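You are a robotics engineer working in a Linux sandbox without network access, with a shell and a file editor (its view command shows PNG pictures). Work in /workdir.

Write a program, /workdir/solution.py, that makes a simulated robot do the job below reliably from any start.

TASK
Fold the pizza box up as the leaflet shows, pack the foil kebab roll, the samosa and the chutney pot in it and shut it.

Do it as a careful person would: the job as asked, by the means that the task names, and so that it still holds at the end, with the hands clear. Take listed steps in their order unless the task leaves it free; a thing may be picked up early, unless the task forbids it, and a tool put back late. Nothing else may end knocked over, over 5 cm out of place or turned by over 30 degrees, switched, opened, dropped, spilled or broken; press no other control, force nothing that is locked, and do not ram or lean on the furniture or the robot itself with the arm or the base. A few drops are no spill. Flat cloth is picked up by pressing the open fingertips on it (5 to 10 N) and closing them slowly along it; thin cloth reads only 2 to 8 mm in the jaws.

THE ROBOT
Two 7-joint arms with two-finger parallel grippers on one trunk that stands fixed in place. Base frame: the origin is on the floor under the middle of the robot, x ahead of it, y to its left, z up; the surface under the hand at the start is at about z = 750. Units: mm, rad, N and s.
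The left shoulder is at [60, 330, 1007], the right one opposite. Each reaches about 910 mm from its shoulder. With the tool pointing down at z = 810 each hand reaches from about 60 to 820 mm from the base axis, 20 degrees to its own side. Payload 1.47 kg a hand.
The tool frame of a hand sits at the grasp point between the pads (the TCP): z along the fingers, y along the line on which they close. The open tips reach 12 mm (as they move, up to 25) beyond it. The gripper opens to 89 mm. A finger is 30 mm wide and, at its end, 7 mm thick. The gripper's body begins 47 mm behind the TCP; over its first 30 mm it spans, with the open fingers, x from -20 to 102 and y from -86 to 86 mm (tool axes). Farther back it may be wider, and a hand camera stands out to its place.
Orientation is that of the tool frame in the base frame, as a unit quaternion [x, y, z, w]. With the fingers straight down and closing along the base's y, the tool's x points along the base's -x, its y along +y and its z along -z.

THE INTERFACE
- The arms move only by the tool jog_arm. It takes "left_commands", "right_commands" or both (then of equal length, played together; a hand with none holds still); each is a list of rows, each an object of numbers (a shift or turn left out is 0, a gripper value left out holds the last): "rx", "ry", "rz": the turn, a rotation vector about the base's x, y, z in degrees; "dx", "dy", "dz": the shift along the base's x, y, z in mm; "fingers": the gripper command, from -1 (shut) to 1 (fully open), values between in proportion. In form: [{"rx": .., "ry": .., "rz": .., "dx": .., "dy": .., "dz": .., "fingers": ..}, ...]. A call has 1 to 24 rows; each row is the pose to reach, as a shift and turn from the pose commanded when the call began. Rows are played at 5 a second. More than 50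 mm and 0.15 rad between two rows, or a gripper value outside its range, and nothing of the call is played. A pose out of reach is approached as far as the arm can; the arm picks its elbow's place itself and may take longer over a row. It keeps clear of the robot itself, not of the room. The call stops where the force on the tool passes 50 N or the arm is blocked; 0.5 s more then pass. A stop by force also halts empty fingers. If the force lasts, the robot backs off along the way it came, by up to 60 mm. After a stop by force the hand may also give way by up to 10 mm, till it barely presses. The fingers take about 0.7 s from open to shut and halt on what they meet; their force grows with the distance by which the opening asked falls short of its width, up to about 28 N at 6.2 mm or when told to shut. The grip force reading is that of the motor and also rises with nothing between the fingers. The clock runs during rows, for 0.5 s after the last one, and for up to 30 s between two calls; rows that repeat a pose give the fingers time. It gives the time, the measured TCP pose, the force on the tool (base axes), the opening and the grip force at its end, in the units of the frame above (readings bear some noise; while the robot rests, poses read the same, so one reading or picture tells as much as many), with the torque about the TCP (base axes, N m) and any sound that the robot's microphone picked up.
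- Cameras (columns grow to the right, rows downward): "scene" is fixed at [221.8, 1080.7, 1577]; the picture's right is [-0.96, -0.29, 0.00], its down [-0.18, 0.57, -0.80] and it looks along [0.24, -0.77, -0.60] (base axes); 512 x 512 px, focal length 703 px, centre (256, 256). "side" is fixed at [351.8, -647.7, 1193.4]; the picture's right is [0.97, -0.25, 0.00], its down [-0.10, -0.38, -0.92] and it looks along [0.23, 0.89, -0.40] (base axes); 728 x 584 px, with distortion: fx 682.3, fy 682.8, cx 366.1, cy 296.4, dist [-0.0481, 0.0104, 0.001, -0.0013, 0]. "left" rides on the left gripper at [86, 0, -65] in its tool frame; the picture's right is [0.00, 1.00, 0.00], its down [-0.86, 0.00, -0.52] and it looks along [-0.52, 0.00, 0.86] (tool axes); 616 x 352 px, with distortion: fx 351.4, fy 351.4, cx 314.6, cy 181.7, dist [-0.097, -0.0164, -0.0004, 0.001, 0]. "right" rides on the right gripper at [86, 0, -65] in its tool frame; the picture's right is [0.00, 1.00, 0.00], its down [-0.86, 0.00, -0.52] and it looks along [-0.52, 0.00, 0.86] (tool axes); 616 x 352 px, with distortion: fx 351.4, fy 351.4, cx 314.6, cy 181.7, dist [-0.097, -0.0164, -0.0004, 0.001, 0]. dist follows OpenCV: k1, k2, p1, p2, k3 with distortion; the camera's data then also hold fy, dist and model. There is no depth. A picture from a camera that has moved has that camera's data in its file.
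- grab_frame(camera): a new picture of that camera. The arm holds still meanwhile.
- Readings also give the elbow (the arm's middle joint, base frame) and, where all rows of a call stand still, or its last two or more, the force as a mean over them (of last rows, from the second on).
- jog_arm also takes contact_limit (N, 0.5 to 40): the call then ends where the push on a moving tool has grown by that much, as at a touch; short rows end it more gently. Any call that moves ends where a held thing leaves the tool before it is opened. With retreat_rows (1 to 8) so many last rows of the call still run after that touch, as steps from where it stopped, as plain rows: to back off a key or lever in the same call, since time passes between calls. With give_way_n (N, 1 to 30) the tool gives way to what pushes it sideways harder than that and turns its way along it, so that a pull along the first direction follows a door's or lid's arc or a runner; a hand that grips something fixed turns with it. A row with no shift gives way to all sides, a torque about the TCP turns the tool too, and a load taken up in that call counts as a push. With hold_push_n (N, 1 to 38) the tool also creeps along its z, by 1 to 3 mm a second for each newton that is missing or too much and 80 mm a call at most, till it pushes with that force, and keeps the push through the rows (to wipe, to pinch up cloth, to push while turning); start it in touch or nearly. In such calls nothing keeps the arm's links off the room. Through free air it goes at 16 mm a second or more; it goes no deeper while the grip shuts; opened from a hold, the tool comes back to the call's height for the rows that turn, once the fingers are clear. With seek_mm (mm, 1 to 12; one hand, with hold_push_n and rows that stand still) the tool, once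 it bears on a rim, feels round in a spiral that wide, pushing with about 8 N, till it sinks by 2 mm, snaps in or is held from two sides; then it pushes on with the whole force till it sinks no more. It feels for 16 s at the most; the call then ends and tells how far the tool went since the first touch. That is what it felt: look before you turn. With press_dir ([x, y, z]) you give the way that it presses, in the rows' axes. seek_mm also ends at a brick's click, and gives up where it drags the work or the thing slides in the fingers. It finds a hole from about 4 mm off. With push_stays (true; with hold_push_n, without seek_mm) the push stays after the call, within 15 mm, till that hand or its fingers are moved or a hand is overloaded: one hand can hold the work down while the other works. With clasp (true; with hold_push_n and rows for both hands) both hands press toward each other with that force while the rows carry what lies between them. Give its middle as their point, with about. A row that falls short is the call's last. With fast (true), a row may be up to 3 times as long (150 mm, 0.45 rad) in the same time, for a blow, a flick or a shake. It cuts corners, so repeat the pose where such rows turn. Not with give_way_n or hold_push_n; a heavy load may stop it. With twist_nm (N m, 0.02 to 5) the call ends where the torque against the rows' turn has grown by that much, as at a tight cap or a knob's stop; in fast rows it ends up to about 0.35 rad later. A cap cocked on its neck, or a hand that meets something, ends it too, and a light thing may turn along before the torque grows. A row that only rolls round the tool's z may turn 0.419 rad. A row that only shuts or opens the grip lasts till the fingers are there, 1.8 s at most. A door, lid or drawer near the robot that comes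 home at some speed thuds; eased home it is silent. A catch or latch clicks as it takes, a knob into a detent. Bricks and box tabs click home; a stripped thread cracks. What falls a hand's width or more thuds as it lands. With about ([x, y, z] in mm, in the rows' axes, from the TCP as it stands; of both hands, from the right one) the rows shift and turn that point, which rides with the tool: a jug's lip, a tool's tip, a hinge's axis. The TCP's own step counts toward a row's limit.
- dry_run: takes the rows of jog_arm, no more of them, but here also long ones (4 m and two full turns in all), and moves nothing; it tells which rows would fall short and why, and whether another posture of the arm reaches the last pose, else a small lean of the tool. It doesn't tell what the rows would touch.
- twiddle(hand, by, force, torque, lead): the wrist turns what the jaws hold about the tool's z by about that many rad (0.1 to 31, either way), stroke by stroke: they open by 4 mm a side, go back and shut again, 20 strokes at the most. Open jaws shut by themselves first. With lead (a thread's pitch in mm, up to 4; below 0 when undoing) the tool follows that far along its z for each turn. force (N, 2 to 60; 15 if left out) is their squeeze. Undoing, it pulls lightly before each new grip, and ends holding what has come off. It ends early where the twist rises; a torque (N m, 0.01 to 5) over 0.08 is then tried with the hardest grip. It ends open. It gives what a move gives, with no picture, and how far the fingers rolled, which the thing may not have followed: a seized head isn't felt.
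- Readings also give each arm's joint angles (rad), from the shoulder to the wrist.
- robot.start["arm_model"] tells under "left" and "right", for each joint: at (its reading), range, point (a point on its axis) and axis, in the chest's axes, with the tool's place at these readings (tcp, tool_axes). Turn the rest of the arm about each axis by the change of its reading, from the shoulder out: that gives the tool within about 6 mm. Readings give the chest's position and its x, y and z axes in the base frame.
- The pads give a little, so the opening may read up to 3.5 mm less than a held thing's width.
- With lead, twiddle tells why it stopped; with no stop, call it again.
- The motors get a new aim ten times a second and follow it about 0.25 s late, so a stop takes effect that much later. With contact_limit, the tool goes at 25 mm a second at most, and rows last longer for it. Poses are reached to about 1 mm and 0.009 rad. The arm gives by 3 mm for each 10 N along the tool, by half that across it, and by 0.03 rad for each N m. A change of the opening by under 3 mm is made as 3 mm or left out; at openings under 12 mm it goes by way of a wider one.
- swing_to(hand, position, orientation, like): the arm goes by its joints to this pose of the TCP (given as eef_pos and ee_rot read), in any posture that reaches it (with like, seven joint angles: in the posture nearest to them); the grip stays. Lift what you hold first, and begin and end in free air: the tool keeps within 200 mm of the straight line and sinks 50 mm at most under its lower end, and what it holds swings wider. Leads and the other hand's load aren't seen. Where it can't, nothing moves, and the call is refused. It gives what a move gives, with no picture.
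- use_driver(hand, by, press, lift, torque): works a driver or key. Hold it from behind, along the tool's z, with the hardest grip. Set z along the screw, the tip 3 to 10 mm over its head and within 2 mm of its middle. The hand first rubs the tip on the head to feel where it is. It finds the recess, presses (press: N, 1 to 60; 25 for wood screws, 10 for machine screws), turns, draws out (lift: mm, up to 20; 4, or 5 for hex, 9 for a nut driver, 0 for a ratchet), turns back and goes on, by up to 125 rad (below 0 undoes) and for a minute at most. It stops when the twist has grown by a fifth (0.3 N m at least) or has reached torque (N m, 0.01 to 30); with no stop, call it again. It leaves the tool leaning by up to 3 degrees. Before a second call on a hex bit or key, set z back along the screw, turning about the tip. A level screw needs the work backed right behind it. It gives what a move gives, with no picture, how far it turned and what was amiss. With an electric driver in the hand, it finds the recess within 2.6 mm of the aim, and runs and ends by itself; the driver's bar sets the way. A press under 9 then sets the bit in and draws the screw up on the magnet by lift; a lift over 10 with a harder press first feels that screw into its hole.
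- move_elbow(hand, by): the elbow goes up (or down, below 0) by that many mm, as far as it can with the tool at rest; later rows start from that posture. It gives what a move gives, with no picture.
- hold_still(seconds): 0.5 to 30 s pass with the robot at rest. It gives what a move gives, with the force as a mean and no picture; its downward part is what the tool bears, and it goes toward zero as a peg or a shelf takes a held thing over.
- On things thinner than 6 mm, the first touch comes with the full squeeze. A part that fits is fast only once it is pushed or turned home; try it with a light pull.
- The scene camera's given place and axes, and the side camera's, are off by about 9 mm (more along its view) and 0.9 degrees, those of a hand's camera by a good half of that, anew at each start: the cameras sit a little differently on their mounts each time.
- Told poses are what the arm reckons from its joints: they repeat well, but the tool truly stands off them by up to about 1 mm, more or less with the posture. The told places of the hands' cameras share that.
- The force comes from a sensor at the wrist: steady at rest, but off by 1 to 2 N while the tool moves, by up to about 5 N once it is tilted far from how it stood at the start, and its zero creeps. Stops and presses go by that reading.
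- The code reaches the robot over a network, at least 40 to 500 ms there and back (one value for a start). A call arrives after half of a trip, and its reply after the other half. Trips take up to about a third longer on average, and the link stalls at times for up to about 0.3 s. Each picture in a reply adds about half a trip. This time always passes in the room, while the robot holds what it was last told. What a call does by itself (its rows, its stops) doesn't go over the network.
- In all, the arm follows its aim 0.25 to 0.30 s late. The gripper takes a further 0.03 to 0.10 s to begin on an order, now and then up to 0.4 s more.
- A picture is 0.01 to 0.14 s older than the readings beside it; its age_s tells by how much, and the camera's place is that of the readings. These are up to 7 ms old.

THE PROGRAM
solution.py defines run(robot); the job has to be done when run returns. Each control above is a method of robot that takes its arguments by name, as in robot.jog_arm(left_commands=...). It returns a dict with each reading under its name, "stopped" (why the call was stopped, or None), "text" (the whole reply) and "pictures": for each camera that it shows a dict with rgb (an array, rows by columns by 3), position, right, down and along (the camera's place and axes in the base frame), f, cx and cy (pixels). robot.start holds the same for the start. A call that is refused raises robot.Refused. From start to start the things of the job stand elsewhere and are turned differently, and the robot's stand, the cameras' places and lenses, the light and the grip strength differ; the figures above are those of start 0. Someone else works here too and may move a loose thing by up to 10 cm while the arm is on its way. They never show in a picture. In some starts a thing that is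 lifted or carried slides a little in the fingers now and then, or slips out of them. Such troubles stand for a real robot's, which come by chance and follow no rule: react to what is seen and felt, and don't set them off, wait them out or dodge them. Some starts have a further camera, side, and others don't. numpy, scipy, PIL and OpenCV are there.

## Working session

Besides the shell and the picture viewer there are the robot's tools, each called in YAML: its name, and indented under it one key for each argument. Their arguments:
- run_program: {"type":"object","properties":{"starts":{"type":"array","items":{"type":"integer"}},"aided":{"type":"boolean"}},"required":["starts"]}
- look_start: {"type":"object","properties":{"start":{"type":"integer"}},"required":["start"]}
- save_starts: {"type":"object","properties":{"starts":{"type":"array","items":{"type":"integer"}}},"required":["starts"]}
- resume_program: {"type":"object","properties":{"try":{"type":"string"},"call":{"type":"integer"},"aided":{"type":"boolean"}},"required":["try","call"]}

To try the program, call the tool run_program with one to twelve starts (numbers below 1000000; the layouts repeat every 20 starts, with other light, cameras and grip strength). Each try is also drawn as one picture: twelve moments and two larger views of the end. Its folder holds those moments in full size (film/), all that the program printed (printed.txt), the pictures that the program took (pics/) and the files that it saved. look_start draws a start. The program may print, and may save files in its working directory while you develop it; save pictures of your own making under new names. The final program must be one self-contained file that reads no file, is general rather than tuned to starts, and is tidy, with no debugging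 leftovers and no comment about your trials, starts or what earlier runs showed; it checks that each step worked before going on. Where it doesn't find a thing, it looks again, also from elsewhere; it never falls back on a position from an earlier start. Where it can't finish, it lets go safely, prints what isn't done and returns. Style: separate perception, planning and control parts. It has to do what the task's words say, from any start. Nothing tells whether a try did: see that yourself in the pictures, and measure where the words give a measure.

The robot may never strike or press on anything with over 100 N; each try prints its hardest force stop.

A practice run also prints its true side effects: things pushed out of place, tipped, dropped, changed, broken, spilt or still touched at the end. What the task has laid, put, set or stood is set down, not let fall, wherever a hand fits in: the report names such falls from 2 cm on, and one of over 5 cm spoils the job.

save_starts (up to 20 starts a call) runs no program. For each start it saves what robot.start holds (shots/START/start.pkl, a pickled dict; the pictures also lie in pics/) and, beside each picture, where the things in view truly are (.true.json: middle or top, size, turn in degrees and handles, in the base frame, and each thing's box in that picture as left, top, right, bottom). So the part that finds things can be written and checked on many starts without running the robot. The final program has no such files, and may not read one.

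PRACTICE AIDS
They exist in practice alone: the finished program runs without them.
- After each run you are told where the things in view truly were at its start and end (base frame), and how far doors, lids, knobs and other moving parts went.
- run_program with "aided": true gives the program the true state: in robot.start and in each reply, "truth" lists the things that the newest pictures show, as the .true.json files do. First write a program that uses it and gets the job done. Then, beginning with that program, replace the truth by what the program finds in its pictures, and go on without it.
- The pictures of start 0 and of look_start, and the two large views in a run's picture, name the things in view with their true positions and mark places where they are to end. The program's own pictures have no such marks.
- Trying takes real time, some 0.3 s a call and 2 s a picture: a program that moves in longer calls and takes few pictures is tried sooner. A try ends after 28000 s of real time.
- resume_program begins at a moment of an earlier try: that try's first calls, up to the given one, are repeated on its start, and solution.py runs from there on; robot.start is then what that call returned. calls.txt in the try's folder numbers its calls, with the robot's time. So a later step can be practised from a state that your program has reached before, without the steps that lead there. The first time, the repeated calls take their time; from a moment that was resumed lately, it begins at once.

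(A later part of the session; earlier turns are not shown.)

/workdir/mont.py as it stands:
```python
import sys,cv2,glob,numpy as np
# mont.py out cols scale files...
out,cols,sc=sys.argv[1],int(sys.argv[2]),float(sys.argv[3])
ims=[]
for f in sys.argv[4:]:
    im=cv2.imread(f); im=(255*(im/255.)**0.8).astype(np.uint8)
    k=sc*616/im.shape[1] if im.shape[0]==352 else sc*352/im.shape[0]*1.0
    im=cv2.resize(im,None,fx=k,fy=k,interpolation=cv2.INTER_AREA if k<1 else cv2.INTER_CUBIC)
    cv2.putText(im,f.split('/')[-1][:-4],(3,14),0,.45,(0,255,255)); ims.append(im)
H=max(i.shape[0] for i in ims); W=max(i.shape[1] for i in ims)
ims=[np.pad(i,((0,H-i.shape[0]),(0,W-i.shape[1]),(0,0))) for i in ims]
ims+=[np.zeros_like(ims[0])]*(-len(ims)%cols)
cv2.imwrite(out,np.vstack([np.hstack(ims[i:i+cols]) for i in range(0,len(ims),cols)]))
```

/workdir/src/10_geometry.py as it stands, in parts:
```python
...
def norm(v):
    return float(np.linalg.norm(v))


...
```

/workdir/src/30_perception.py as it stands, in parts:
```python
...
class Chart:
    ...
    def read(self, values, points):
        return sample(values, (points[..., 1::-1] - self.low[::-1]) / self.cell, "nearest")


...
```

```bash
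cd /workdir && for r in 079 080 081 082 083 084 085 086 087 088 089; do echo "== $r"; cat runs/${r}_*/printed.txt | cut -c1-900 | tail -8; done; ls runs/098_start44; cat runs/098_start44/calls.txt | tail -12 | cut -c1-250
```

```text
== 079
30.4 1.6
30.4 1.2
30.4 1.5
[{'name': 'foil kebab roll', 'centre': [683.0, -2.0, 766.0], 'size': [105.0, 36.0, 28.0], 'yaw': 79.0, 'tilt': 10, 'foot_top_z': [749.0, 783.0]}]
== 080
(41, 33.5) 33.2/1.8 33.5/1.2 32.9/1.8 !34.1/1.8 34.1/0.8 33.2/0.3 33.5/0.5 33.5/0.3 31.9/0.5 33.5/0.2 33.5/0.5 31.9/1.1 33.2/1.1 33.5/0.6
(41, 32.5) !30.4/1.9 32.5/0.4 32.9/0.6 30.7/1.0 31.3/1.9 32.5/0.4 32.5/0.7 32.9/0.9 31.9/0.6 31.3/0.9 32.5/0.1 32.9/0.4 32.9/0.5 30.7/0.9
(41, 31.5) !31.9/1.3 30.7/0.0 30.1/1.1 32.5/0.5 31.6/1.0 31.6/0.3 30.4/1.5 31.6/0.5 31.6/0.5 !31.3/1.4 30.1/1.0 30.4/0.8 31.6/0.5 31.9/1.1
(41, 30.5) 29.1/1.6 30.4/0.1 30.4/1.0 30.7/0.6 30.1/1.2 30.4/0.7 !31.3/1.7 29.1/1.5 30.4/1.3 30.4/0.2 30.7/0.4 29.4/0.7 30.7/0.5 !29.4/1.0
(41, 33.5) 33.5/0.6 33.5/1.4 33.5/0.6
== 081
(41, 38, 34.9, 31.8) !31.6/2.6 31.6/2.6 !31.6/2.5 !31.6/2.9 31.9/2.6 31.9/2.6 31.6/3.2 31.6/2.3 31.6/2.8 !32.9/2.1 31.6/3.5 !31.6/2.1 32.5/4.4 !31.9/2.7 !30.7/3.0 !31.3/2.2 32.5/3.9 31.9/2.5 31.3/2.7 32.5/3.1 32.5/3.1 !31.3/2.8 31.9/2.9 !31.3/2.3 32.5/3.4 31.6/3.8 !32.9/1.4 31.6/2.0 30.1/0.9 !32.5/1.7 32.5/0.8 30.7/0.4 31.3/0.5 31.9/1.7 30.4/1.3 31.9/1.8 !30.7/1.4 31.3/0.3 31.3/2.2 31.9/1.9
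== 082
[683.9, -2.3, 778.5] [0.4, -0.2, 0.2]
(41, 38, 34.9, 31.8) !31.9/0.6 30.4/1.5 31.9/0.6 30.4/1.5 31.9/0.5 30.4/1.5 31.6/1.1 31.9/0.7 30.4/1.4 31.9/0.9 30.4/1.2 31.9/0.9 31.9/0.4 30.4/1.6 31.6/1.2 31.9/0.7 30.7/1.3 31.9/0.5 30.4/1.2 31.9/0.6 30.4/1.2 31.9/0.7 30.4/1.5 31.9/0.7 !32.5/1.2 31.6/0.3 31.9/0.6 32.5/0.1 32.5/0.3 31.6/0.8 32.5/0.7 32.5/0.4 31.6/0.2 31.9/1.4 32.5/0.2 32.5/1.5 31.6/1.1 31.9/0.7 32.5/0.5 32.5/0.7
(41, 31.5) 31.6/0.8 31.9/0.4 32.5/0.2 31.6/0.5 31.9/0.9 30.1/1.6 32.5/0.4 31.6/0.7 31.9/0.2 32.5/0.8 31.6/0.6 31.9/1.2 31.9/0.2 31.6/0.7 31.6/0.7 31.9/0.6 30.1/1.8 31.6/0.7 31.6/0.6 31.9/1.0 32.5/0.6 31.6/0.7 31.9/0.8 31.9/0.6 31.6/1.1 31.6/0.4 31.9/0.7 32.5/0.6 31.6/0.4 31.9/0.8
== 083
(50, 30.5) 21 [[30.1, 31.3, 31.6], [0.9, 3.0, 4.3]] 12:!32.5/9.5>30.1/4.6 18:!30.4/1.0>30.4/0.9 19:30.7/0.7>30.7/1.1 20:29.4/2.1>29.4/0.9 4
== 084
(41, array([39. , 38.5, 38. , 37.5, 37. , 36.5, 36. , 35.5, 35. , 34.5, 34. ,
       33.5, 33. , 32.5, 32. , 31.5, 31. ])) 5 [[29.4, 31.9, 31.9], [1.0, 1.8, 2.4]] 2:31.9/1.1>31.9/1.8 3:30.7/1.0>30.7/0.8 4:29.1/1.4>29.1/1.6 3
== 085
1 before [41.2] dt [0.8 1.4 1.5] end {31.3: 40} fmax 0.2 later {31.3: 40}
2 before [41.2] dt [1.2 1.3 1.5] end {31.3: 40} fmax 0.2 later {31.3: 40}
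3 before [40.9 41.2] dt [1.4 1.5 1.9] end {30.7: 32, 31.3: 8} fmax 0.2 later {30.7: 32, 31.3: 8}
5 before [40.9] dt [1.8  1.85 2.1 ] end {30.7: 40} fmax 0.2 later {30.7: 40}
1.1:30.7 1.1:30.7 1.1:30.7 1.2:30.7 1.0:30.7 1.0:30.7 1.0:30.7 1.1:30.7 1.1:30.7 1.1:30.7 1.0:30.7 1.0:30.7 1.0:30.7 1.1:30.7 1.1:30.7 1.0:30.7 1.1:30.7 1.1:30.7 1.0:30.7 1.0:30.7 1.1:30.7 1.1:30.7 1.1:30.7 1.1:30.7 1.0:30.7 1.0:30.7 1.1:30.7 1.0:30.7 1.2:30.7 1.1:30.7 1.0:30.7 1.1:30.7 1.1:30.7 1.0:30.7 1.1:30.7 1.0:30.7 1.0:30.7 1.1:30.7 1.1:30.7 1.1:30.7 1.0:30.7 1.0:30.7 1.0:30.7 1.1:30.7 1.1:30.7 1.1:30.7 1.1:30.7 1.1:30.7 1.0:30.7 1.1:30.7 1.1:30.7 1.0:30.7 1.0:30.7 1.1:30.7 1.1:30.7 1.1:30.7 1.0:30.7 1.0:30.7 1.1:30.7 1.1:30.7
== 086
gap 32
   z805.0 F[0.4, -0.5, 0.1] g31.9/0.1
   z801.6 F[0.3, -0.2, 0.1] g31.9/0.1
   z796.7 F[0.4, -0.2, 0.3] g31.9/0.2
   z792.3 F[0.4, -0.3, 2.4] g31.9/0.1
   z790.1 F[-0.6, -1.1, 5.7] g32.5/0.2
   z788.2 F[-0.1, -0.3, 8.5] g32.9/1.0
  up z793.1 F[0.5, -0.2, 0.2] g31.9/0.0 [([691.0, -2.0, 761.0], 0)]
== 087
== 088
(41, 30.5) 3 [[29.2, 29.8, 30.4, 30.6, 30.7], [1.0, 1.0, 1.1, 1.5, 1.8]] 0:!30.4/1.1(1.6) 1:30.7/1.0(1.1) 2:29.1/1.9(1.2) 3
== 089
(41, 30.5) 4 [[29.2, 29.8, 30.2, 30.5, 30.7], [0.3, 0.6, 1.4, 2.6, 4.1]] 1:!29.1/1.9(1.9) 2:30.4/0.2(1.0) 3:30.7/0.8(1.0) 3
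calls.txt
film
film.png
printed.txt
solution.py
15 22.2 s jog_arm
16 23.2 s hold_still
17 24.2 s jog_arm
18 25.7 s jog_arm
19 26.7 s hold_still
20 28.1 s jog_arm
21 29.3 s jog_arm
22 30.3 s hold_still
23 31.5 s jog_arm
24 33.0 s jog_arm
25 34.0 s hold_still
26 35.0 s jog_arm
```

```bash
cd /workdir && cat > mky.py <<'EOF'
import sys
open('solution.py','w').write('''
import numpy as np
from scipy.spatial.transform import Rotation
def run(robot):
    A,B,N,seed=%s; hand='right'; rng=np.random.default_rng(seed)
    R=Rotation.from_quat(robot.start[hand+'_ee_rot']).as_matrix(); y=R[:,1]*[1,1,0]; off=0; out=[]; low=0
    def go(g,d=0,dz=0): return robot.jog_arm(**{hand+'_commands':[dict(dx=float(y[0]*d),dy=float(y[1]*d),dz=dz,fingers=2*g/88.8-1)]})
    for i in range(N):
        new=rng.uniform(-1,1); r=go(A,new-off); off=new; t0=r['t']
        r=go(B); g,f=r[hand+'_finger_gap'],r[hand+'_gripper_force']; s='!' if r['stopped'] else ''; dt=r['t']-t0
        r=robot.hold_still(seconds=0.5); g,f=r[hand+'_finger_gap'],r[hand+'_gripper_force']
        out.append(f"{s}{g}/{f}")
        low=low+1 if g+f/0.6<34.8 else 0
        if low>1: break
    z0=r[hand+'_ft_force'][2]; go(B,0,25); r=robot.hold_still(seconds=1)
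    print(A,B,len(out),' '.join(out),'lift',r[hand+'_finger_gap'],r[hand+'_gripper_force'],r[hand+'_ft_force'])
    go(B,0,-25); go(50)
'''%sys.argv[1])
EOF
python3 mky.py '43,33,60,1'
```

```text
(no output)
```

resume_program:
  try: "091_start44"
  call: 13
  aided: true

```text
start 44: the program ran to its end; ended at 42 s after 19 calls; force stops 0; side effects: none; picture: runs/099_start44/film.png
truly, at the start (base frame, mm): pizza box middle [477.0, 23.0, 751.0], turned 11.0 degrees; foil kebab roll middle [693.0, 51.0, 764.0], turned -76.0 degrees; pizza box inside top [477.0, 25.0, 753.0], turned 11.0 degrees; samosa middle [680.0, 164.0, 764.0], turned 103.0 degrees; chutney pot middle [665.0, -167.0, 764.0], turned 25.0 degrees; toothpick holder middle [379.0, -261.0, 764.0], turned -46.0 degrees; pizza box left front ear middle [384.0, -119.0, 751.0], turned to -0.0 degrees (shut 90.0, open 0.0); pizza box inner wall middle [511.0, -156.0, 751.0], turned to -0.0 degrees (shut 90.0, open 0.0); pizza box wall top middle [506.0, -127.0, 751.0], turned to -0.0 degrees (shut 90.0, open 0.0); holder cap middle [354.0, -284.0, 764.0], turned -49.0 degrees; pizza box front wall middle [500.0, -98.0, 751.0], turned to -0.0 degrees (shut 90.0, open 0.0); pizza box back wall middle [455.0, 144.0, 751.0], turned to 0.0 degrees (shut 90.0, open 0.0); pizza box lid middle [433.0, 260.0, 751.0], turned to 0.0 degrees (shut 90.0, open 0.0); pizza box left lid wing middle [326.0, 244.0, 751.0], turned to 0.0 degrees (shut 90.0, open 0.0); pizza box left back ear middle [339.0, 122.0, 751.0], turned to 0.0 degrees (shut 90.0, open 0.0); peach saucer middle [545.0, -295.0, 761.0], turned -90.0 degrees
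truly, at the end (base frame, mm): pizza box middle [477.0, 23.0, 751.0], turned 11.0 degrees; foil kebab roll middle [699.0, 56.0, 763.0], turned -74.0 degrees; pizza box inside top [477.0, 25.0, 753.0], turned 11.0 degrees; samosa middle [680.0, 164.0, 764.0], turned 103.0 degrees; chutney pot middle [665.0, -167.0, 764.0], turned 25.0 degrees; pizza box right side middle [594.0, 45.0, 751.0], turned to -0.0 degrees (shut 90.0, open 0.0); pizza box right front ear middle [616.0, -75.0, 751.0], turned to -0.0 degrees (shut 90.0, open 0.0); box leaflet middle [839.0, -35.0, 878.0], turned -90.0 degrees; pizza box right back ear middle [571.0, 165.0, 751.0], turned to 0.0 degrees (shut 90.0, open 0.0); pizza box front wall middle [500.0, -98.0, 751.0], turned to -0.0 degrees (shut 90.0, open 0.0); pizza box back wall middle [455.0, 144.0, 751.0], turned to 0.0 degrees (shut 90.0, open 0.0); pizza box wall top middle [506.0, -127.0, 751.0], turned to -0.0 degrees (shut 90.0, open 0.0); pizza box inner wall middle [511.0, -156.0, 751.0], turned to -0.0 degrees (shut 90.0, open 0.0); pizza box right lid wing middle [538.0, 284.0, 751.0], turned to 0.0 degrees (shut 90.0, open 0.0); salt shaker middle [960.0, 150.0, 794.0], turned -90.0 degrees; tumbler middle [935.0, 250.0, 796.0], turned -90.0 degrees
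truly, parts that move: pizza box left front ear turns from 90 (shut) to 0 (open) degrees: -0 at the start, -0 to -0 on the way, -0 at the end; pizza box inner wall turns from 90 (shut) to 0 (open) degrees: -0 at the start, -0 to -0 on the way, -0 at the end; pizza box wall top turns from 90 (shut) to 0 (open) degrees: -0 at the start, -0 to -0 on the way, -0 at the end; pizza box front wall turns from 90 (shut) to 0 (open) degrees: -0 at the start, -0 to -0 on the way, -0 at the end; pizza box back wall turns from 90 (shut) to 0 (open) degrees: 0 at the start, 0 to 0 on the way, 0 at the end; pizza box lid turns from 90 (shut) to 0 (open) degrees: 0 at the start, 0 to 0 on the way, 0 at the end; pizza box left lid wing turns from 90 (shut) to 0 (open) degrees: 0 at the start, 0 to 0 on the way, 0 at the end; pizza box left back ear turns from 90 (shut) to 0 (open) degrees: 0 at the start, 0 to 0 on the way, 0 at the end
43 33 5 !34.0/1.7 32.8/0.5 33.2/1.4 !32.0/0.9 33.6/0.6 lift 32.8 0.0 [0.1, 0.1, -0.1]
```

```bash
cd /workdir && cat > mky.py <<'EOF'
import sys
open('solution.py','w').write('''
import numpy as np, cv2
from scipy.spatial.transform import Rotation
def run(robot):
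    A,B,N,seed=%s; hand='right'; rng=np.random.default_rng(seed)
    R=Rotation.from_quat(robot.start[hand+'_ee_rot']).as_matrix(); y=R[:,1]*[1,1,0]; off=0; out=[]; low=0
    print(robot.start[hand+'_eef_pos'],R.round(2).tolist())
    def go(g,d=0,dz=0): return robot.jog_arm(**{hand+'_commands':[dict(dx=float(y[0]*d),dy=float(y[1]*d),dz=dz,fingers=2*g/88.8-1)]})
    def tr(r):
        t=r['truth']; t=t['things'] if isinstance(t,dict) else t
        return [(x['centre'],x['yaw'],x['tilt'],x['foot_top_z']) for x in t if 'roll' in x['name']]
    def pic(n): cv2.imwrite(n+'.png',robot.grab_frame(camera=hand)['pictures'][hand]['rgb'][...,::-1])
    pic('a')
    for i in range(N):
        new=rng.uniform(-1,1); r=go(A,new-off); off=new; t0=r['t']; o=tr(r)
        r=go(B); s=r['stopped']; dt=r['t']-t0
        r=robot.hold_still(seconds=0.5); g,f=r[hand+'_finger_gap'],r[hand+'_gripper_force']
        print(i,o,g,f,r[hand+'_ft_force'],tr(r),s and s[:90]); pic('c%%d'%%i)
        low=low+1 if g+f/0.6<34.8 else 0
        if low>1: break
    go(50); pic('z')
'''%sys.argv[1])
EOF
python3 mky.py '43,33,6,1'
```

```text
(no output)
```

resume_program:
  try: "091_start44"
  call: 13
  aided: true

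```text
start 44: the program ran to its end; ended at 32 s after 15 calls; force stops 0; side effects: none; picture: runs/100_start44/film.png
truly, at the start (base frame, mm): pizza box middle [477.0, 23.0, 751.0], turned 11.0 degrees; foil kebab roll middle [693.0, 51.0, 764.0], turned -76.0 degrees; pizza box inside top [477.0, 25.0, 753.0], turned 11.0 degrees; samosa middle [680.0, 164.0, 764.0], turned 103.0 degrees; chutney pot middle [665.0, -167.0, 764.0], turned 25.0 degrees; toothpick holder middle [379.0, -261.0, 764.0], turned -46.0 degrees; pizza box left front ear middle [384.0, -119.0, 751.0], turned to -0.0 degrees (shut 90.0, open 0.0); pizza box inner wall middle [511.0, -156.0, 751.0], turned to -0.0 degrees (shut 90.0, open 0.0); pizza box wall top middle [506.0, -127.0, 751.0], turned to -0.0 degrees (shut 90.0, open 0.0); holder cap middle [354.0, -284.0, 764.0], turned -49.0 degrees; pizza box front wall middle [500.0, -98.0, 751.0], turned to -0.0 degrees (shut 90.0, open 0.0); pizza box back wall middle [455.0, 144.0, 751.0], turned to 0.0 degrees (shut 90.0, open 0.0); pizza box lid middle [433.0, 260.0, 751.0], turned to 0.0 degrees (shut 90.0, open 0.0); pizza box left lid wing middle [326.0, 244.0, 751.0], turned to 0.0 degrees (shut 90.0, open 0.0); pizza box left back ear middle [339.0, 122.0, 751.0], turned to 0.0 degrees (shut 90.0, open 0.0); peach saucer middle [545.0, -295.0, 761.0], turned -90.0 degrees
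truly, at the end (base frame, mm): pizza box middle [477.0, 23.0, 751.0], turned 11.0 degrees; foil kebab roll middle [695.0, 52.0, 764.0], turned -76.0 degrees; pizza box inside top [477.0, 25.0, 753.0], turned 11.0 degrees; samosa middle [680.0, 164.0, 764.0], turned 103.0 degrees; chutney pot middle [665.0, -167.0, 764.0], turned 25.0 degrees; pizza box right side middle [594.0, 45.0, 751.0], turned to -0.0 degrees (shut 90.0, open 0.0); pizza box right front ear middle [616.0, -75.0, 751.0], turned to -0.0 degrees (shut 90.0, open 0.0); box leaflet middle [839.0, -35.0, 878.0], turned -90.0 degrees; pizza box right back ear middle [571.0, 165.0, 751.0], turned to 0.0 degrees (shut 90.0, open 0.0); bread crumb middle [710.0, 250.0, 752.0], turned -90.0 degrees; pizza box front wall middle [500.0, -98.0, 751.0], turned to -0.0 degrees (shut 90.0, open 0.0); pizza box back wall middle [455.0, 144.0, 751.0], turned to 0.0 degrees (shut 90.0, open 0.0); pizza box wall top middle [506.0, -127.0, 751.0], turned to -0.0 degrees (shut 90.0, open 0.0); pizza box inner wall middle [511.0, -156.0, 751.0], turned to -0.0 degrees (shut 90.0, open 0.0); pizza box right lid wing middle [538.0, 284.0, 751.0], turned to 0.0 degrees (shut 90.0, open 0.0); salt shaker middle [960.0, 150.0, 794.0], turned -90.0 degrees
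truly, parts that move: pizza box left front ear turns from 90 (shut) to 0 (open) degrees: -0 at the start, -0 to -0 on the way, -0 at the end; pizza box inner wall turns from 90 (shut) to 0 (open) degrees: -0 at the start, -0 to -0 on the way, -0 at the end; pizza box wall top turns from 90 (shut) to 0 (open) degrees: -0 at the start, -0 to -0 on the way, -0 at the end; pizza box front wall turns from 90 (shut) to 0 (open) degrees: -0 at the start, -0 to -0 on the way, -0 at the end; pizza box back wall turns from 90 (shut) to 0 (open) degrees: 0 at the start, 0 to 0 on the way, 0 at the end; pizza box lid turns from 90 (shut) to 0 (open) degrees: 0 at the start, 0 to 0 on the way, 0 at the end; pizza box left lid wing turns from 90 (shut) to 0 (open) degrees: 0 at the start, 0 to 0 on the way, 0 at the end; pizza box left back ear turns from 90 (shut) to 0 (open) degrees: 0 at the start, 0 to 0 on the way, 0 at the end
[688.9, 50.6, 783.3] [[0.24, -0.95, 0.21], [-0.97, -0.24, 0.0], [0.05, -0.21, -0.98]]
0 [([693.0, 51.0, 764.0], -76.0, 0, [750.0, 778.0])] 34.0 1.4 [-0.2, -0.2, 0.3] [([693.0, 51.0, 764.0], -76.0, 2, [750.0, 779.0])] stopped in row 1 (right hand): the held thing left the tool; the commanded pose is now the
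1 [([693.0, 51.0, 764.0], -76.0, 0, [750.0, 778.0])] 32.8 0.7 [0.4, 0.2, 0.3] [([692.0, 51.0, 766.0], -76.0, 10, [750.0, 783.0])] None
2 [([694.0, 52.0, 764.0], -76.0, 0, [750.0, 778.0])] 33.2 0.3 [0.4, 0.2, 0.4] [([694.0, 52.0, 766.0], -76.0, 8, [750.0, 783.0])] None
```

```bash
cd /workdir && cat src/40_planning.py
```

```text
# ======================================================================================
# Planning
# ======================================================================================

HOVER, FOOD_HOVER = 170.0, 150.0      # the fingertips' heights for looks at the box and at a food
NO_SHIFT = np.zeros((1, 3))


@dataclass
class Spot:
    """A place for a hand's fingertips in the box's frame; edge picks a side of the blade."""
    hand: str
    tip: tuple
    heading: float
    lean: float = 0.0
    edge: float = 0.0

    def pose(self, box, gap=0.0):
        axes = pointing_down(box.yaw + self.heading, self.lean)
        return tcp_for(box.at(self.tip), axes, gap, self.edge), axes

    def at_height(self, height):
        return replace(self, tip=(*self.tip[:2], height))


def pin_spot(hand, x, y, lean=25):
    """Where a hand pins the card down, leaning to its own side to leave the other hand room."""
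    return Spot(hand, (x, y, CARD), 90 * SIDE[hand], lean, BLADE)


@dataclass
class Fold:
    """A flap that one hand folds, at a place along its crease, while the other pins the card.

    The pin pushes toward the flap by `brace` of its force. Card springs back, so the flap is
    folded to `over` in order to stay at about `rest`; that hand then leans away from the pin.
    """
    name: str
    along: float
    pin: Spot
    brace: float
    over: float
    rest: float
    lean: float = 0.0

    @property
    def panel(self):
        return PANELS[self.name]

    @property
    def crease(self):
        outward = np.abs(self.panel.outward)
        return self.panel.crease * outward + (X + Y - outward) * self.along

    def spot(self, outward, height=0.0):
        tip = self.crease + outward * self.panel.outward + height * UP
        return Spot(OTHER[self.pin.hand], tip, bearing(*self.panel.outward[:2]), edge=-BLADE)

    def pairs(self):
        """Where the two hands are together: over the card, at the flap's end, and with the flap folded over."""
        length = self.panel.length
        start, end = self.spot(length + 6), self.spot((length - 7) * cos(self.over), (length - 7) * sin(self.over))
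        return [(self.pin.at_height(HOVER), start.at_height(HOVER)), (self.pin, start),
                (self.pin, replace(end, lean=self.lean))]


def side_fold(side, hand):
    """The fold of a side wall while this hand pins the base."""
    return Fold(f"{side} side", -5 * SIDE[hand], pin_spot(hand, 40 * SIDE[side], 5 * SIDE[hand]), 0.27, 159, 93, 10)


# The wings are left leaning outward: pressing on the side walls, they are what keeps the lid shut.
LID_FLAPS = (Fold("right wing", 260, pin_spot("right", -15, 245), 0.28, 98, 49),
             Fold("flap", 0, pin_spot("right", 0, 225), 0.28, 168, 100),
             Fold("left wing", 260, pin_spot("right", 15, 245), 0.28, 98, 49))
END_PINS = {"back": pin_spot("right", 0, -30, 20), "front": pin_spot("left", 0, 20, 18)}
FRONT = Fold("front wall", 0, END_PINS["front"], 0.2, 90, 90)
FAR_PIN = pin_spot("left", 0, 60, 22)      # leaves room for wide open jaws at the front
FRONT_PANELS, FRONT_LENGTH = ("front wall", "wall top", "inner wall"), 111.0
LID_PIN = pin_spot("right", -20, 10, 8)
LID_LENGTH = FLAP_HINGE - LID_HINGE
# Stretches of the lid's way over: the back wall's fold, the lid's, and the fingers' place along the lid.
# As the lid comes upright they bear down along it, which keeps the loose tray from sliding.
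SHUTTING = (((38, 0, 140), (50, 0, 140), (60, 0, 140), (67, 2, 139), (74, 4, 138)),
            ((80, 7, 137), (86, 11, 136), (91, 16, 135.5), (94, 23, 135.5)),
            ((93, 33, 135.5), (92, 45, 135.5)),
            ((91, 58, 135.5), (90, 70, 135.5), (90, 79, 135.5)))
CLASP_END = SHUTTING[-1][-1]


def ear_spot(side, end, angle, clear=0.0):
    """Where a finger stands against the outer face of an ear that is turned by this angle."""
    along, outward = vec(-sin(angle), cos(angle)), vec(cos(angle), sin(angle))
    x, y = vec(94, EAR_HINGE) + 34 * along + (np.abs(outward) @ (14, BLADE) + CARD / 2 + clear) * outward
    sx, sy = -SIDE[side], 1 if end == "back" else -1
    return Spot(OTHER[END_PINS[end].hand], (sx * x, sy * y, 20), 90 * sy)


def wall_spot(side, height=20.0):
    """Where the left hand grips a side wall."""
    return Spot("left", (-SIDE[side] * SIDE_HINGE, 0, height), -90)


def lid_point(back, lid, along, under):
    """A point along the lid and off its inner face, in the box's frame."""
    hinge = vec(0, END_HINGE + (LID_HINGE - END_HINGE) * cos(back), CARD / 2 + (LID_HINGE - END_HINGE) * sin(back))
    return hinge + turn(X, back + lid) @ vec(0, along, under)


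def wing_spot(back, out=0.0, off=0.0):
    """Where the left hand holds the right wing as the back wall stands at this angle."""
    lean = back - 38
    tip = lid_point(back, 0, 95, 20.5) + out * X - off * pointing_down(-90, lean)[:, 2]
    return Spot("left", tip + 86 * X, -90, lean)


def clasp_spot(hand, back, lid, along, half_width=85.5, lift=0.0):
    """Where a finger bears on its wing from outside: the left hand's on the far one."""
    tip = lid_point(back, lid, along, 15) + vec(SIDE[hand] * half_width, 0, lift)
    return Spot(hand, tip, 0 if hand == "left" else 180, 12, -BLADE)


# The outermost places of the two hands together in each stage of the work.
TRAY_WORK = [(FRONT.pin, FRONT.spot(FRONT_LENGTH + 6)),
             *((pin, ear_spot(side, end, angle, 8))
               for side in HANDS for end, pin in END_PINS.items() for angle in (-60, 30))]
LID_WORK = [*(pair for fold in LID_FLAPS for pair in fold.pairs()), (LID_PIN, wing_spot(0)), (LID_PIN, wing_spot(76))]
CLASP_WORK = [tuple(clasp_spot(hand, *place) for hand in HANDS)
              for place in ((26, 0, 140, 128, 70), SHUTTING[1][-1], (*CLASP_END, 105))]


def over(value, limit, scale):
    return np.maximum(0, (value - limit) / scale) ** 2


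@dataclass
class Grip:
    """A hand's hold on a food: the point on the table under the grip, and the tool's axes."""
    hand: str
    point: np.ndarray
    axes: np.ndarray

    def pose(self, gap, lift=0.0, back=0.0):
        """The pose with the lower finger just over the table, lifted, and drawn back along the fingers."""
        low = 3.5 + np.abs(self.axes[2, :2]) @ (BLADE, gap / 2 + 7)
        middle = self.point + UP * (FOOD_HEIGHT / 2 + lift)
        tip = middle + self.axes[:, 2] * ((low - FOOD_HEIGHT / 2) / self.axes[2, 2] - back)
        return tcp_for(tip, self.axes, gap), self.axes

    def hover(self, gap):
        return self.pose(gap, lift=FOOD_HOVER - 55, back=55)


def solid(box, foods):
    """A search tree of points on the box and on the foods, and of all that lies under them."""
    points = np.vstack([box.cloud(), *(food.cloud() for food in foods)])
    layers = [points[points[:, 2] - drop > TABLE + 8] - drop * UP for drop in range(0, 240, 8)]
    return cKDTree(np.unique(np.round(np.vstack(layers) / 4), axis=0) * 4)


class Planner:
    """Chooses where on the table the box is worked on, and how the foods are gripped."""

    # The least distances between the middles of the two arms' links: upper arm (0), forearm (1), wrist (2).
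    APART = {(0, 2): 184, (2, 0): 184, (1, 2): 128, (2, 1): 128, (2, 2): 98}

    def __init__(self, arms, table, shunned=()):
        self.arms, self.table = arms, table
        self.shunned = shunned      # places of the box at which an arm did not get to its work

    def free(self, points):
        return self.table.chart.read(self.table.to_things, points)

    def stretch(self, hand, position, axes):
        """The cost of a tool pose at the edge of the arm's reach or close to an arm's foot."""
        away = position - 247 * axes[:, 2] - self.arms[hand].shoulder
        axial = away @ axes[:, 2]
        wrist = np.hypot(axial, np.sqrt((away ** 2).sum(-1) - axial ** 2) - 76)
        cost = over(wrist, 580, 40) + over(wrist, 625, 4) + over(-wrist, -210, 20)
        for part, arm in itertools.product((vec(110, 0, -76), vec(0, 0, -150)), self.arms.values()):
            cost += over(-np.linalg.norm((position + axes @ part - arm.shoulder)[..., :2], axis=-1), -165, 20)
        return cost

    def card_cost(self, box, shifts=NO_SHIFT):
        """The cost of the box, moved by each of the shifts, touching things or leaving the table."""
        points = box.cloud()[::3]
        free = self.free(points[points[:, 2] < TABLE + 60] + shifts[:, None]).min(1)
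        nearest = box.at(PANELS["base"].corners)[:, 0].min() + shifts[:, 0]
        return over(-free, -18, 7) + over(-free, -6, 1) + over(self.table.edge + 12, nearest, 5)

    def place_cost(self, box, work, shifts=NO_SHIFT):
        """The cost of doing the work with the box moved by each of the shifts, but for the arms' postures."""
        cost = self.card_cost(box, shifts) + (box.yaw / 30) ** 2 + over(box.x + shifts[:, 0], self.table.edge + 110, 50)
        for place in self.shunned:
            cost += over(-np.linalg.norm(box.origin + shifts - place.origin, axis=1), -45, 12)
        reach, crowd, overhang = [], [], [0 * cost]
        for spot in itertools.chain(*work):
            position, axes = spot.pose(box)
            reach.append(self.stretch(spot.hand, position + shifts, axes))
            if spot.tip[2] < 45:
                crowd.append(over(-self.free(position + 24 * axes[:, 2] + shifts), -38, 8))
                camera = position + axes @ vec(92, 0, -62) + shifts
                overhang.append(over(-self.table.chart.read(self.table.to_clutter, camera), -80, 80))
        return cost + np.max(reach, 0) + np.max(crowd + [0 * cost], 0) + np.sum(overhang, 0)

    def pair_cost(self, box, pair):
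        """The cost of both hands at their spots at once: joints near their ends, arms near each other."""
        arms = [self.arms[spot.hand] for spot in pair]
        postures = [arm.posture(*spot.pose(box)) for arm, spot in zip(arms, pair)]
        if any(joints is None for joints in postures):
            return 30
        first, second = map(Arm.links, arms, postures)
        apart = min(cdist(first[a], second[b]).min() - least for (a, b), least in self.APART.items())
        return over(-apart, 0, 5) + over(-min(map(Arm.room, arms, postures)), -0.3, 0.1)

    def cost(self, box, work):
        return self.place_cost(box, work)[0] + max(self.pair_cost(box, pair) for pair in work)

    def place(self, box, work):
        """The box at the best place for some work; where it is, if that is nearly as good."""
        shifts, yaws = block(self.table.edge + np.arange(100, 220, 8), np.arange(-260, 300, 8), [0]), range(0, 25, 4)
        places = np.vstack([shifts + (0, 0, yaw) for yaw in yaws])
        bounds = np.hstack([self.place_cost(replace(box, x=0, y=0, yaw=yaw), work, shifts) for yaw in yaws])
        best, least = box, self.cost(box, work) - 0.6
        for _ in range(30):
            if bounds.min() >= least:
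                break
            place = places[bounds.argmin()]
            moved = Box(*place, box.folds)
            cost = self.cost(moved, work)
            if cost < least:
                best, least = moved, cost
            bounds[np.linalg.norm((places - place) * [1, 1, 5], axis=1) < 22] = np.inf
        return best

    def first_fold(self, box):
        """The side that is best folded where the blank lies, and the hands for it; after a mishap, the next best."""
        folds = sorted((side_fold(side, hand) for side in HANDS for hand in HANDS),
                       key=lambda fold: self.cost(box, fold.pairs()) + 1.5 * (fold.name == "right side"))
        return folds[len(self.shunned) % len(folds)]

    def route(self, box, goal):
        """Places of the box on a way to the goal that keeps it clear of the things."""
        start, end = vec(box.x, box.y, box.yaw), vec(goal.x, goal.y, goal.yaw)

        def way(via):
            return [Box(*place, box.folds) for a, b in ((start, via), (via, end)) for place in np.linspace(a, b, 6)[1:]]

        def cost(via):
            near = sum(self.card_cost(place)[0] for place in way(via))
            return near + 0.02 * (norm((via - start) * [1, 1, 4]) + norm((end - via) * [1, 1, 4]))

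        vias = [start + (end - start) * shares + aside
                for shares in block((0, 0.5, 1), (0, 0.5, 1), (0, 0.5, 1)) for aside in (0, 40 * Y)]
        return way(min(vias, key=cost))

    def grip_cost(self, grip, gap, obstacles, lift=0.0):
        position, axes = grip.pose(gap, lift)
        points = position + hand_points(gap) @ axes.T
        clearance = obstacles.query(points, distance_upper_bound=20)[0].min()
        clutter = self.table.chart.read(self.table.to_clutter, points).min()
        return (self.stretch(grip.hand, position, axes) / 3 + over(-clearance, -12, 4) + over(-clutter, -25, 20)
                + (axes[2, 1] / 0.22) ** 2 + (axes[2, 0] / 0.6) ** 2)

    def joint_cost(self, hand, poses):
        """The cost of joints near their ends as an arm goes from pose to pose without a change of posture."""
        arm = self.arms[hand]
        postures = [arm.posture(*poses[0])]
        for pose in poses[1:]:
            postures.append(None if postures[-1] is None else arm.solve(*pose, postures[0][2]))
        if postures[-1] is None or np.abs(np.diff(postures, axis=0)).max() > 2.6:
            return 30
        return over(-min(map(arm.room, postures)), -0.35, 0.15)

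    def grips(self, food, lean_step=4):
        """The ways to grip a food, with the hand upright or leaning toward the robot."""
        for hand, heading in itertools.product(HANDS, food.yaw + np.arange(0, 360, food.kind.grip_step)):
            across = turn(UP, heading)[:, 1]
            spread = (food.outline() - food.centre) @ across
            point = food.centre + across * (spread.min() + spread.max()) / 2
            yield Grip(hand, point, pointing_down(heading))
            for lean, way in itertools.product(range(lean_step, 33, lean_step), (X, food.centre - self.arms[hand].shoulder)):
                yield Grip(hand, point, turn(np.cross(way, UP), lean) @ pointing_down(heading))

    def berth(self, kind, box, others):
        """The food's own place in the box, or the nearest one that the others leave free."""
        shifts = block(np.arange(-80, 81, 5), np.arange(-80, 81, 5), [0])
        places = [Food(kind, box.at(vec(*kind.berth, CARD) + shift), box.yaw + 90) for shift in shifts]
        taken = cKDTree(np.vstack([box.points("rim", ["base"])["base"], *(other.cloud() for other in others)])[:, :2])

        def cost(place):
            room = taken.query(place.spine()[:, :2])[0].min() - kind.width / 2
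            return over(-room, -14, 4) + norm(box.local(place.centre)[:2] - kind.berth) / 25

        return min((place for place in places if place.lies_in(box)), key=cost).centre

    def carriage(self, take, put, box):
        """The points over which a food is carried round the raised lid, and how high."""
        cloud = box.cloud()

        def height(way):
            path = np.vstack([np.linspace(a, b, 16) for a, b in zip(way, way[1:])])
            return cloud[cKDTree(path[:, :2]).query(cloud[:, :2])[0] < 60, 2].max() - TABLE + 18

        beside = [box.at((x, box.local(put.point)[1], 0)) for x in (-185, 185)]
        ways = [(take.point, via, put.point) for via in ((take.point + put.point) / 2, *beside)]
        way = min(ways, key=lambda way: height(way) + 0.05 * (norm(way[1] - way[0]) + norm(way[2] - way[1])))
        return [replace(take, point=way[0]), replace(take, point=way[1]), put], max(height(way), WALL + 21)

    def transfer(self, food, box, others, like=None):
        """The grip with which to take a food, and the one in which that sets it down in the box."""
        kind, obstacles = food.kind, solid(box, others)

        def take_cost(grip):
            changed = like is not None and (grip.hand != like.hand or norm(turn_between(grip.axes, like.axes)) > 0.28)
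            return self.grip_cost(grip, kind.wide, obstacles) + 2 * changed

        takes = sorted(((take_cost(grip), grip) for grip in self.grips(food)), key=lambda pair: pair[0])
        turns = wrap(box.yaw + 90 - food.yaw + np.arange(0, 360, 180 if kind.period == 180 else 30))
        berth = self.berth(kind, box, others)
        plans = []
        for (cost, take), angle in itertools.product(takes[:80], turns[np.abs(turns) <= 120]):
            spin = turn(UP, angle)
            put = Grip(take.hand, berth + spin @ (take.point - food.centre), spin @ take.axes)
            plans.append((cost + self.grip_cost(put, kind.width + 12, obstacles) + (angle / 110) ** 2, take, put))
        best, least = None, 30
        for cost, take, put in sorted(plans, key=lambda plan: plan[0]):
            if cost >= least:
                break
            cost += self.joint_cost(take.hand, [take.hover(kind.wide), take.pose(kind.wide),
                                                put.pose(kind.width, WALL + 21), put.pose(kind.width)])
            if cost < least:
                best, least = (take, put), cost
        if best is None:
            raise Setback(f"there is no way to grip the {kind.name}")
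        return best

    def slide(self, food, box, others):
        """For a food that is hard to grip: a fingertip's hold on its top, and the shift to a better place."""
        obstacles = solid(box, others)

        def ease(place):
            return min(self.grip_cost(grip, food.kind.wide, obstacles) for grip in self.grips(place, 8))

        def room(place):
            spine = place.spine() + 15 * UP
            nearest = np.minimum(obstacles.query(spine)[0], self.table.chart.read(self.table.to_clutter, spine))
            return nearest.min() - food.kind.width / 2

        best, least = None, ease(food) - 2.5
        for length, heading in itertools.product((20, 35, 50), range(0, 360, 30)):
            shift = length * turn(UP, heading)[:, 0]
            way = [replace(food, centre=food.centre + shift * k) for k in np.linspace(0.2, 1, 5)]
            if least > length / 50 and min(map(room, way)) > min(room(food) - 1, 8):
                cost = ease(way[-1]) + length / 50
                if cost < least:
                    best, least = shift, cost
        if best is None:
            return None

        def press_cost(grip):
            ends = [grip, replace(grip, point=grip.point + best)]
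            return (max(self.grip_cost(end, 0, obstacles, FOOD_HEIGHT) for end in ends)
                    + self.joint_cost(grip.hand, [grip.hover(0), *(end.pose(0, FOOD_HEIGHT) for end in ends)]))

        return min((replace(grip, point=food.centre) for grip in self.grips(food, 8)), key=press_cost), best
```

```bash
cd /workdir && python3 mont.py v.png 2 1 runs/100_start44/a.png runs/100_start44/c0.png runs/100_start44/c1.png runs/100_start44/c2.png; cat e2.py
```

```text
def goto_roll(job, lean=12, lift=0.0):
    rig = job.rig
    rig.play({h: [rig.aim[h]] for h in HANDS}, 0)
    rig.park('left'); rig.swing('right', (vec(600, 0, 1050), pointing_down(0, -10))); rig.picture('right')
    for k in range(3):
        t = DEV['truth']['foil kebab roll']; c = vec(*t['centre'][:2], TABLE)
        heading = t['yaw'] if abs(wrap(t['yaw'] + 90)) < 90 else t['yaw'] + 180
        take = Grip('right', c, turn(np.cross(X, UP), lean) @ pointing_down(heading))
        if k == 0: rig.swing('right', take.hover(58))
        rig.move('right', take.pose(58, back=55), gap=58); rig.picture('right')
    rig.move('right', take.pose(58, back=5), step=6, contact_limit=4); rig.move('right', take.pose(30.5, lift), gap=41)
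    return take
def experiment(job):
    rig = job.rig; goto_roll(job); print('calls', DEV['calls'])
    r = rig.robot.dry_run(right_commands=[dict(dz=1)]); print({k: str(v)[:60] for k, v in r.items() if k != 'truth'})
    r = rig.robot.grab_frame(camera='right'); print({k: str(v)[:60] for k, v in r.items() if k != 'truth'}, r['text'], {k: v for k, v in r['pictures']['right'].items() if k != 'rgb'}.keys())
    for f, a in ((rig.robot.move_elbow, dict(hand='left', by=0)), (rig.robot.hold_still, dict(seconds=0.5)), (rig.robot.move_elbow, dict(hand='left', by=1)), (rig.robot.hold_still, dict(seconds=0.5))):
        try: r = f(**a); print(r['t'], r['text'][-100:])
        except Exception as e: print(e)
```

View /workdir/v.png

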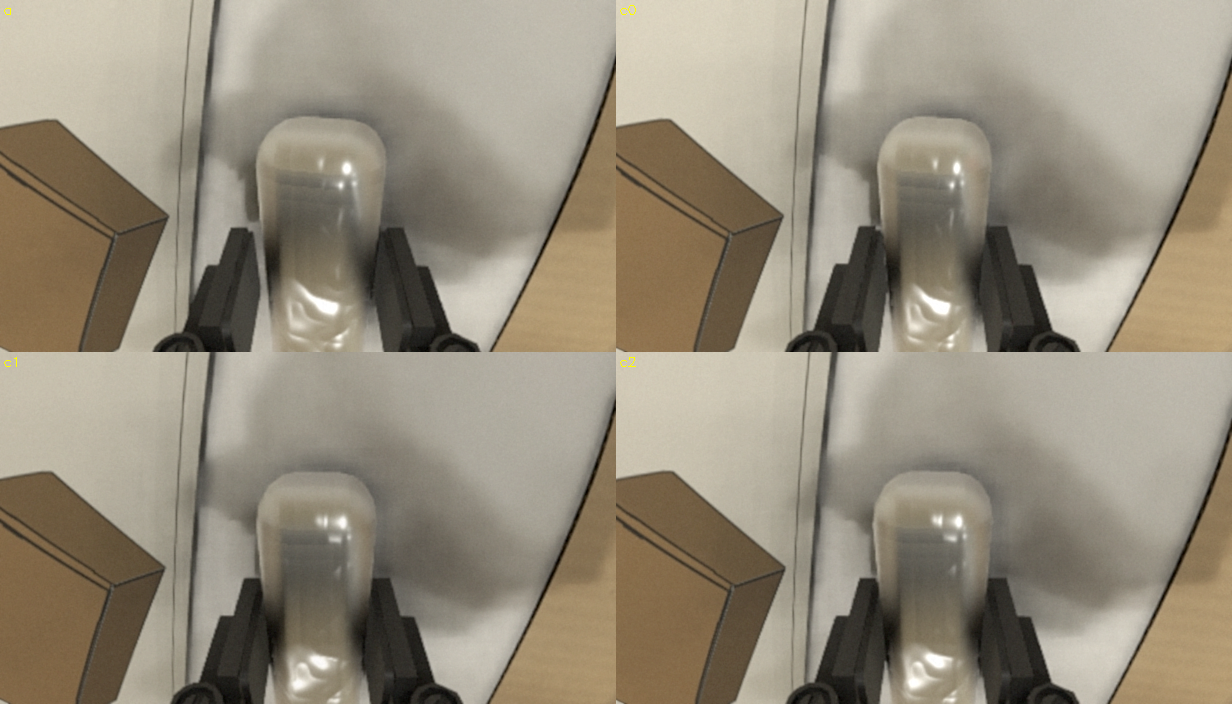

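```bash
cd /workdir && cat > mky.py <<'EOF'
import sys
open('solution.py','w').write('''
import numpy as np, cv2
from scipy.spatial.transform import Rotation
def run(robot):
    A,B,N,seed,level=%s; hand='right'; rng=np.random.default_rng(seed)
    r=robot.start
    R=Rotation.from_quat(r[hand+'_ee_rot']).as_matrix(); off=0; out=[]; low=0
    def go(g,d=0,dz=0): return robot.jog_arm(**{hand+'_commands':[dict(dx=float(y[0]*d),dy=float(y[1]*d),dz=dz,fingers=2*g/88.8-1)]})
    def tr(r):
        t=r['truth']; t=t['things'] if isinstance(t,dict) else t
        return [x for x in t if 'roll' in x['name']][0]
    robot.grab_frame(camera=hand); y=R[:,1]*[1,1,0]; y/=np.linalg.norm(y)
    if level:
        r=go(52); t=tr(r); a=np.radians(t['yaw']); x=np.array([np.cos(a),np.sin(a),0]); x*=np.sign(x@R[:,0]); z=np.array([0,0,-1.]); G=np.c_[x,np.cross(z,x),z]; y=G[:,1]
        v=Rotation.from_matrix(G@R.T).as_rotvec(degrees=True); d=np.array([*t['centre'][:2],750+level+25])-r[hand+'_eef_pos']
        r=robot.jog_arm(**{hand+'_commands':[dict(zip(('dx','dy','dz','rx','ry','rz'),map(float,np.r_[d,v]*k))) for k in (.25,.5,.75,1)]})
        print(r[hand+'_eef_pos'],r[hand+'_ft_force'],r['stopped'])
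    G=[]
    for i in range(N):
        new=rng.uniform(-1,1); r=go(A,new-off); off=new; t0=r['t']
        for b in np.atleast_1d(B): r=go(float(b))
        s='!' if r['stopped'] else ''; dt=r['t']-t0
        g,f=r[hand+'_finger_gap'],r[hand+'_gripper_force']; G.append((g,f))
        out.append(f"{s}{g}/{f}/{tr(r)['tilt']}")
        low=low+1 if g+f/0.6<34.3 else 0
        if low>2: break
    print(A,B,len(out),np.percentile(G,[0,5,25,50,75,95,100],axis=0).T.round(1).tolist(),' '.join(out[:12]),'..',' '.join(out[12:][-12:]))
    go(50)
'''%sys.argv[1])
EOF
python3 mky.py '41,31,100,1,3.5'
```

```text
(no output)
```

resume_program:
  try: "091_start44"
  call: 13
  aided: true

```text
start 44: the program ran to its end; ended at 31 s after 10 calls; force stops 0; side effects: kebab roll broken; picture: runs/101_start44/film.png
truly, at the start (base frame, mm): pizza box middle [477.0, 23.0, 751.0], turned 11.0 degrees; foil kebab roll middle [693.0, 51.0, 764.0], turned -76.0 degrees; pizza box inside top [477.0, 25.0, 753.0], turned 11.0 degrees; samosa middle [680.0, 164.0, 764.0], turned 103.0 degrees; chutney pot middle [665.0, -167.0, 764.0], turned 25.0 degrees; toothpick holder middle [379.0, -261.0, 764.0], turned -46.0 degrees; pizza box left front ear middle [384.0, -119.0, 751.0], turned to -0.0 degrees (shut 90.0, open 0.0); pizza box inner wall middle [511.0, -156.0, 751.0], turned to -0.0 degrees (shut 90.0, open 0.0); pizza box wall top middle [506.0, -127.0, 751.0], turned to -0.0 degrees (shut 90.0, open 0.0); holder cap middle [354.0, -284.0, 764.0], turned -49.0 degrees; pizza box front wall middle [500.0, -98.0, 751.0], turned to -0.0 degrees (shut 90.0, open 0.0); pizza box back wall middle [455.0, 144.0, 751.0], turned to 0.0 degrees (shut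 90.0, open 0.0); pizza box lid middle [433.0, 260.0, 751.0], turned to 0.0 degrees (shut 90.0, open 0.0); pizza box left lid wing middle [326.0, 244.0, 751.0], turned to 0.0 degrees (shut 90.0, open 0.0); pizza box left back ear middle [339.0, 122.0, 751.0], turned to 0.0 degrees (shut 90.0, open 0.0); peach saucer middle [545.0, -295.0, 761.0], turned -90.0 degrees
truly, at the end (base frame, mm): pizza box middle [477.0, 23.0, 751.0], turned 11.0 degrees; foil kebab roll middle [691.0, 51.0, 764.0], turned -76.0 degrees; pizza box inside top [477.0, 25.0, 753.0], turned 11.0 degrees; samosa middle [680.0, 164.0, 764.0], turned 103.0 degrees; chutney pot middle [665.0, -167.0, 764.0], turned 25.0 degrees; pizza box right side middle [594.0, 45.0, 751.0], turned to -0.0 degrees (shut 90.0, open 0.0); pizza box right front ear middle [616.0, -75.0, 751.0], turned to -0.0 degrees (shut 90.0, open 0.0); box leaflet middle [839.0, -35.0, 878.0], turned -90.0 degrees; pizza box right back ear middle [571.0, 165.0, 751.0], turned to 0.0 degrees (shut 90.0, open 0.0); bread crumb middle [710.0, 250.0, 752.0], turned -90.0 degrees; bread crumb middle [717.0, 261.0, 752.0], turned 10.0 degrees; pizza box front wall middle [500.0, -98.0, 751.0], turned to -0.0 degrees (shut 90.0, open 0.0); pizza box back wall middle [455.0, 144.0, 751.0], turned to 0.0 degrees (shut 90.0, open 0.0); pizza box wall top middle [506.0, -127.0, 751.0], turned to -0.0 degrees (shut 90.0, open 0.0); pizza box inner wall middle [511.0, -156.0, 751.0], turned to -0.0 degrees (shut 90.0, open 0.0); pizza box right lid wing middle [538.0, 284.0, 751.0], turned to 0.0 degrees (shut 90.0, open 0.0)
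truly, parts that move: pizza box left front ear turns from 90 (shut) to 0 (open) degrees: -0 at the start, -0 to -0 on the way, -0 at the end; pizza box inner wall turns from 90 (shut) to 0 (open) degrees: -0 at the start, -0 to -0 on the way, -0 at the end; pizza box wall top turns from 90 (shut) to 0 (open) degrees: -0 at the start, -0 to -0 on the way, -0 at the end; pizza box front wall turns from 90 (shut) to 0 (open) degrees: -0 at the start, -0 to -0 on the way, -0 at the end; pizza box back wall turns from 90 (shut) to 0 (open) degrees: 0 at the start, 0 to 0 on the way, 0 at the end; pizza box lid turns from 90 (shut) to 0 (open) degrees: 0 at the start, 0 to 0 on the way, 0 at the end; pizza box left lid wing turns from 90 (shut) to 0 (open) degrees: 0 at the start, 0 to 0 on the way, 0 at the end; pizza box left back ear turns from 90 (shut) to 0 (open) degrees: 0 at the start, 0 to 0 on the way, 0 at the end
[689.9, 49.6, 778.8] [0.3, 0.0, 0.3] None
41 31 3 [[30.8, 30.8, 31.0, 31.2, 31.4, 31.6, 31.6], [0.9, 0.9, 1.0, 1.0, 1.2, 1.3, 1.3]] !31.6/0.9/0 30.8/1.3/2 31.2/1.0/2 ..
```

```bash
cd /workdir && cat > t33.py <<'EOF'
import re,sys,glob
for f in sorted(sum((glob.glob(f'runs/{r}_start*/log.txt') for r in sys.argv[1:]),[])):
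    L=open(f).read().split('\n'); on=False; out=[]; prev=0; n=0
    for l in L:
        if l.startswith('STEP'): on='pack the foil' in l
        m=re.search(r'# (\d+) ([\d.]+) (\w+) [lr] \[.*?\] F\[(.*?)\] g([\d.]+)/([\d.-]+)',l)
        if on and m:
            g,fo,t=float(m[5]),float(m[6]),float(m[2])
            if 38<prev<44 and g<36: out.append(f'| {prev} dt{t-pt:.1f}'); n=4
            if n: out.append(f"{'!' if 'left the tool' in l else ''}{g}/{fo}"); n-=1
            prev,pt=g,t
    print(f[5:16],*out)
EOF
python3 t33.py 071 075 078
```

```text
071_start40
071_start41
071_start42
071_start45
071_start49
071_start51 | 39.1 dt1.3 35.9/1.5 !32.9/2.4 32.5/1.7 !30.0/1.1 | 39.1 dt1.6 35.9/0.0 33.2/0.0 30.0/0.1 26.4/0.5
071_start53
071_start55
071_start56 | 39.7 dt1.0 35.6/1.3 32.5/1.8 30.7/4.1 30.7/3.3
071_start57
071_start58
071_start59
075_start43 | 40.5 dt1.1 31.3/2.5 31.6/3.0 31.6/3.0 31.6/3.0
075_start44 | 40.4 dt1.2 31.6/2.7 31.6/2.9 31.6/3.2 31.6/2.5
075_start46 | 40.2 dt1.1 31.2/3.2 31.2/2.8 31.2/2.8 31.2/2.9
075_start47 | 40.3 dt1.9 31.7/2.9 31.7/3.2 31.7/3.0 31.7/3.0
075_start48
075_start50 | 40.0 dt1.3 31.6/3.6 31.3/3.4 31.3/3.1 31.3/3.2
075_start52 | 40.5 dt1.0 31.5/2.8 31.5/2.6 31.5/2.7 31.5/3.4
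075_start54 | 40.3 dt1.3 31.7/2.6 31.7/2.5 31.7/3.0 31.7/3.0
075_start61 | 40.3 dt1.3 31.6/2.5 31.6/2.5 31.6/2.7 31.6/3.1
075_start69 | 40.4 dt1.2 31.6/2.9 31.6/2.6 31.6/2.6 31.6/2.6
075_start71 | 40.4 dt1.1 31.6/3.2 31.6/2.8 31.6/3.3 31.6/2.9
075_start76 | 40.3 dt1.3 31.6/2.8 31.6/3.4 31.6/2.5 31.6/2.7
078_start40 | 40.3 dt1.2 31.4/3.0 31.4/2.6 31.4/3.3 31.4/2.5 | 40.0 dt1.1 31.4/3.0 31.4/3.2 31.4/3.2 31.4/2.9
078_start43 | 40.5 dt1.1 32.0/4.1 31.6/2.8 31.6/2.9 31.6/2.8
078_start45 | 40.4 dt1.2 32.8/5.0 !31.6/3.3 31.6/2.9 31.6/2.5 | 40.4 dt1.2 30.4/0.3 44.5/0.1 44.5/0.0 44.5/0.0
078_start48 | 40.5 dt1.1 31.6/3.0 31.6/2.4 31.6/2.9 31.6/3.2 | 40.5 dt1.2 31.6/2.9 31.6/2.8 31.6/3.0 31.6/2.6
078_start51 | 40.5 dt1.3 31.2/3.5 31.5/3.4 31.5/3.4 31.5/2.9 | 40.5 dt1.5 31.2/2.9 31.5/2.7 31.5/3.2 31.5/3.4
078_start54 | 40.3 dt1.4 31.7/2.7 31.7/2.1 31.7/2.5 31.7/2.4 | 40.3 dt1.3 31.7/2.7 31.7/2.4 31.7/2.6 31.7/2.5
078_start56 | 40.9 dt1.6 !30.4/1.1 30.4/1.0 30.4/0.9 30.1/0.0 | 40.0 dt1.0 30.4/1.4 !30.7/1.6 30.4/1.3 30.1/0.1 | 40.3 dt1.0 30.4/0.8 30.7/1.2 30.4/0.0 44.3/0.0 | 40.3 dt1.1 30.4/1.0 30.7/0.7 30.4/0.0 44.3/0.0
078_start58 | 40.8 dt1.3 32.0/2.0 32.0/2.5 32.0/2.2 32.0/2.7 | 40.4 dt1.2 32.8/3.9 31.6/2.6 31.6/2.9 31.6/2.3
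```

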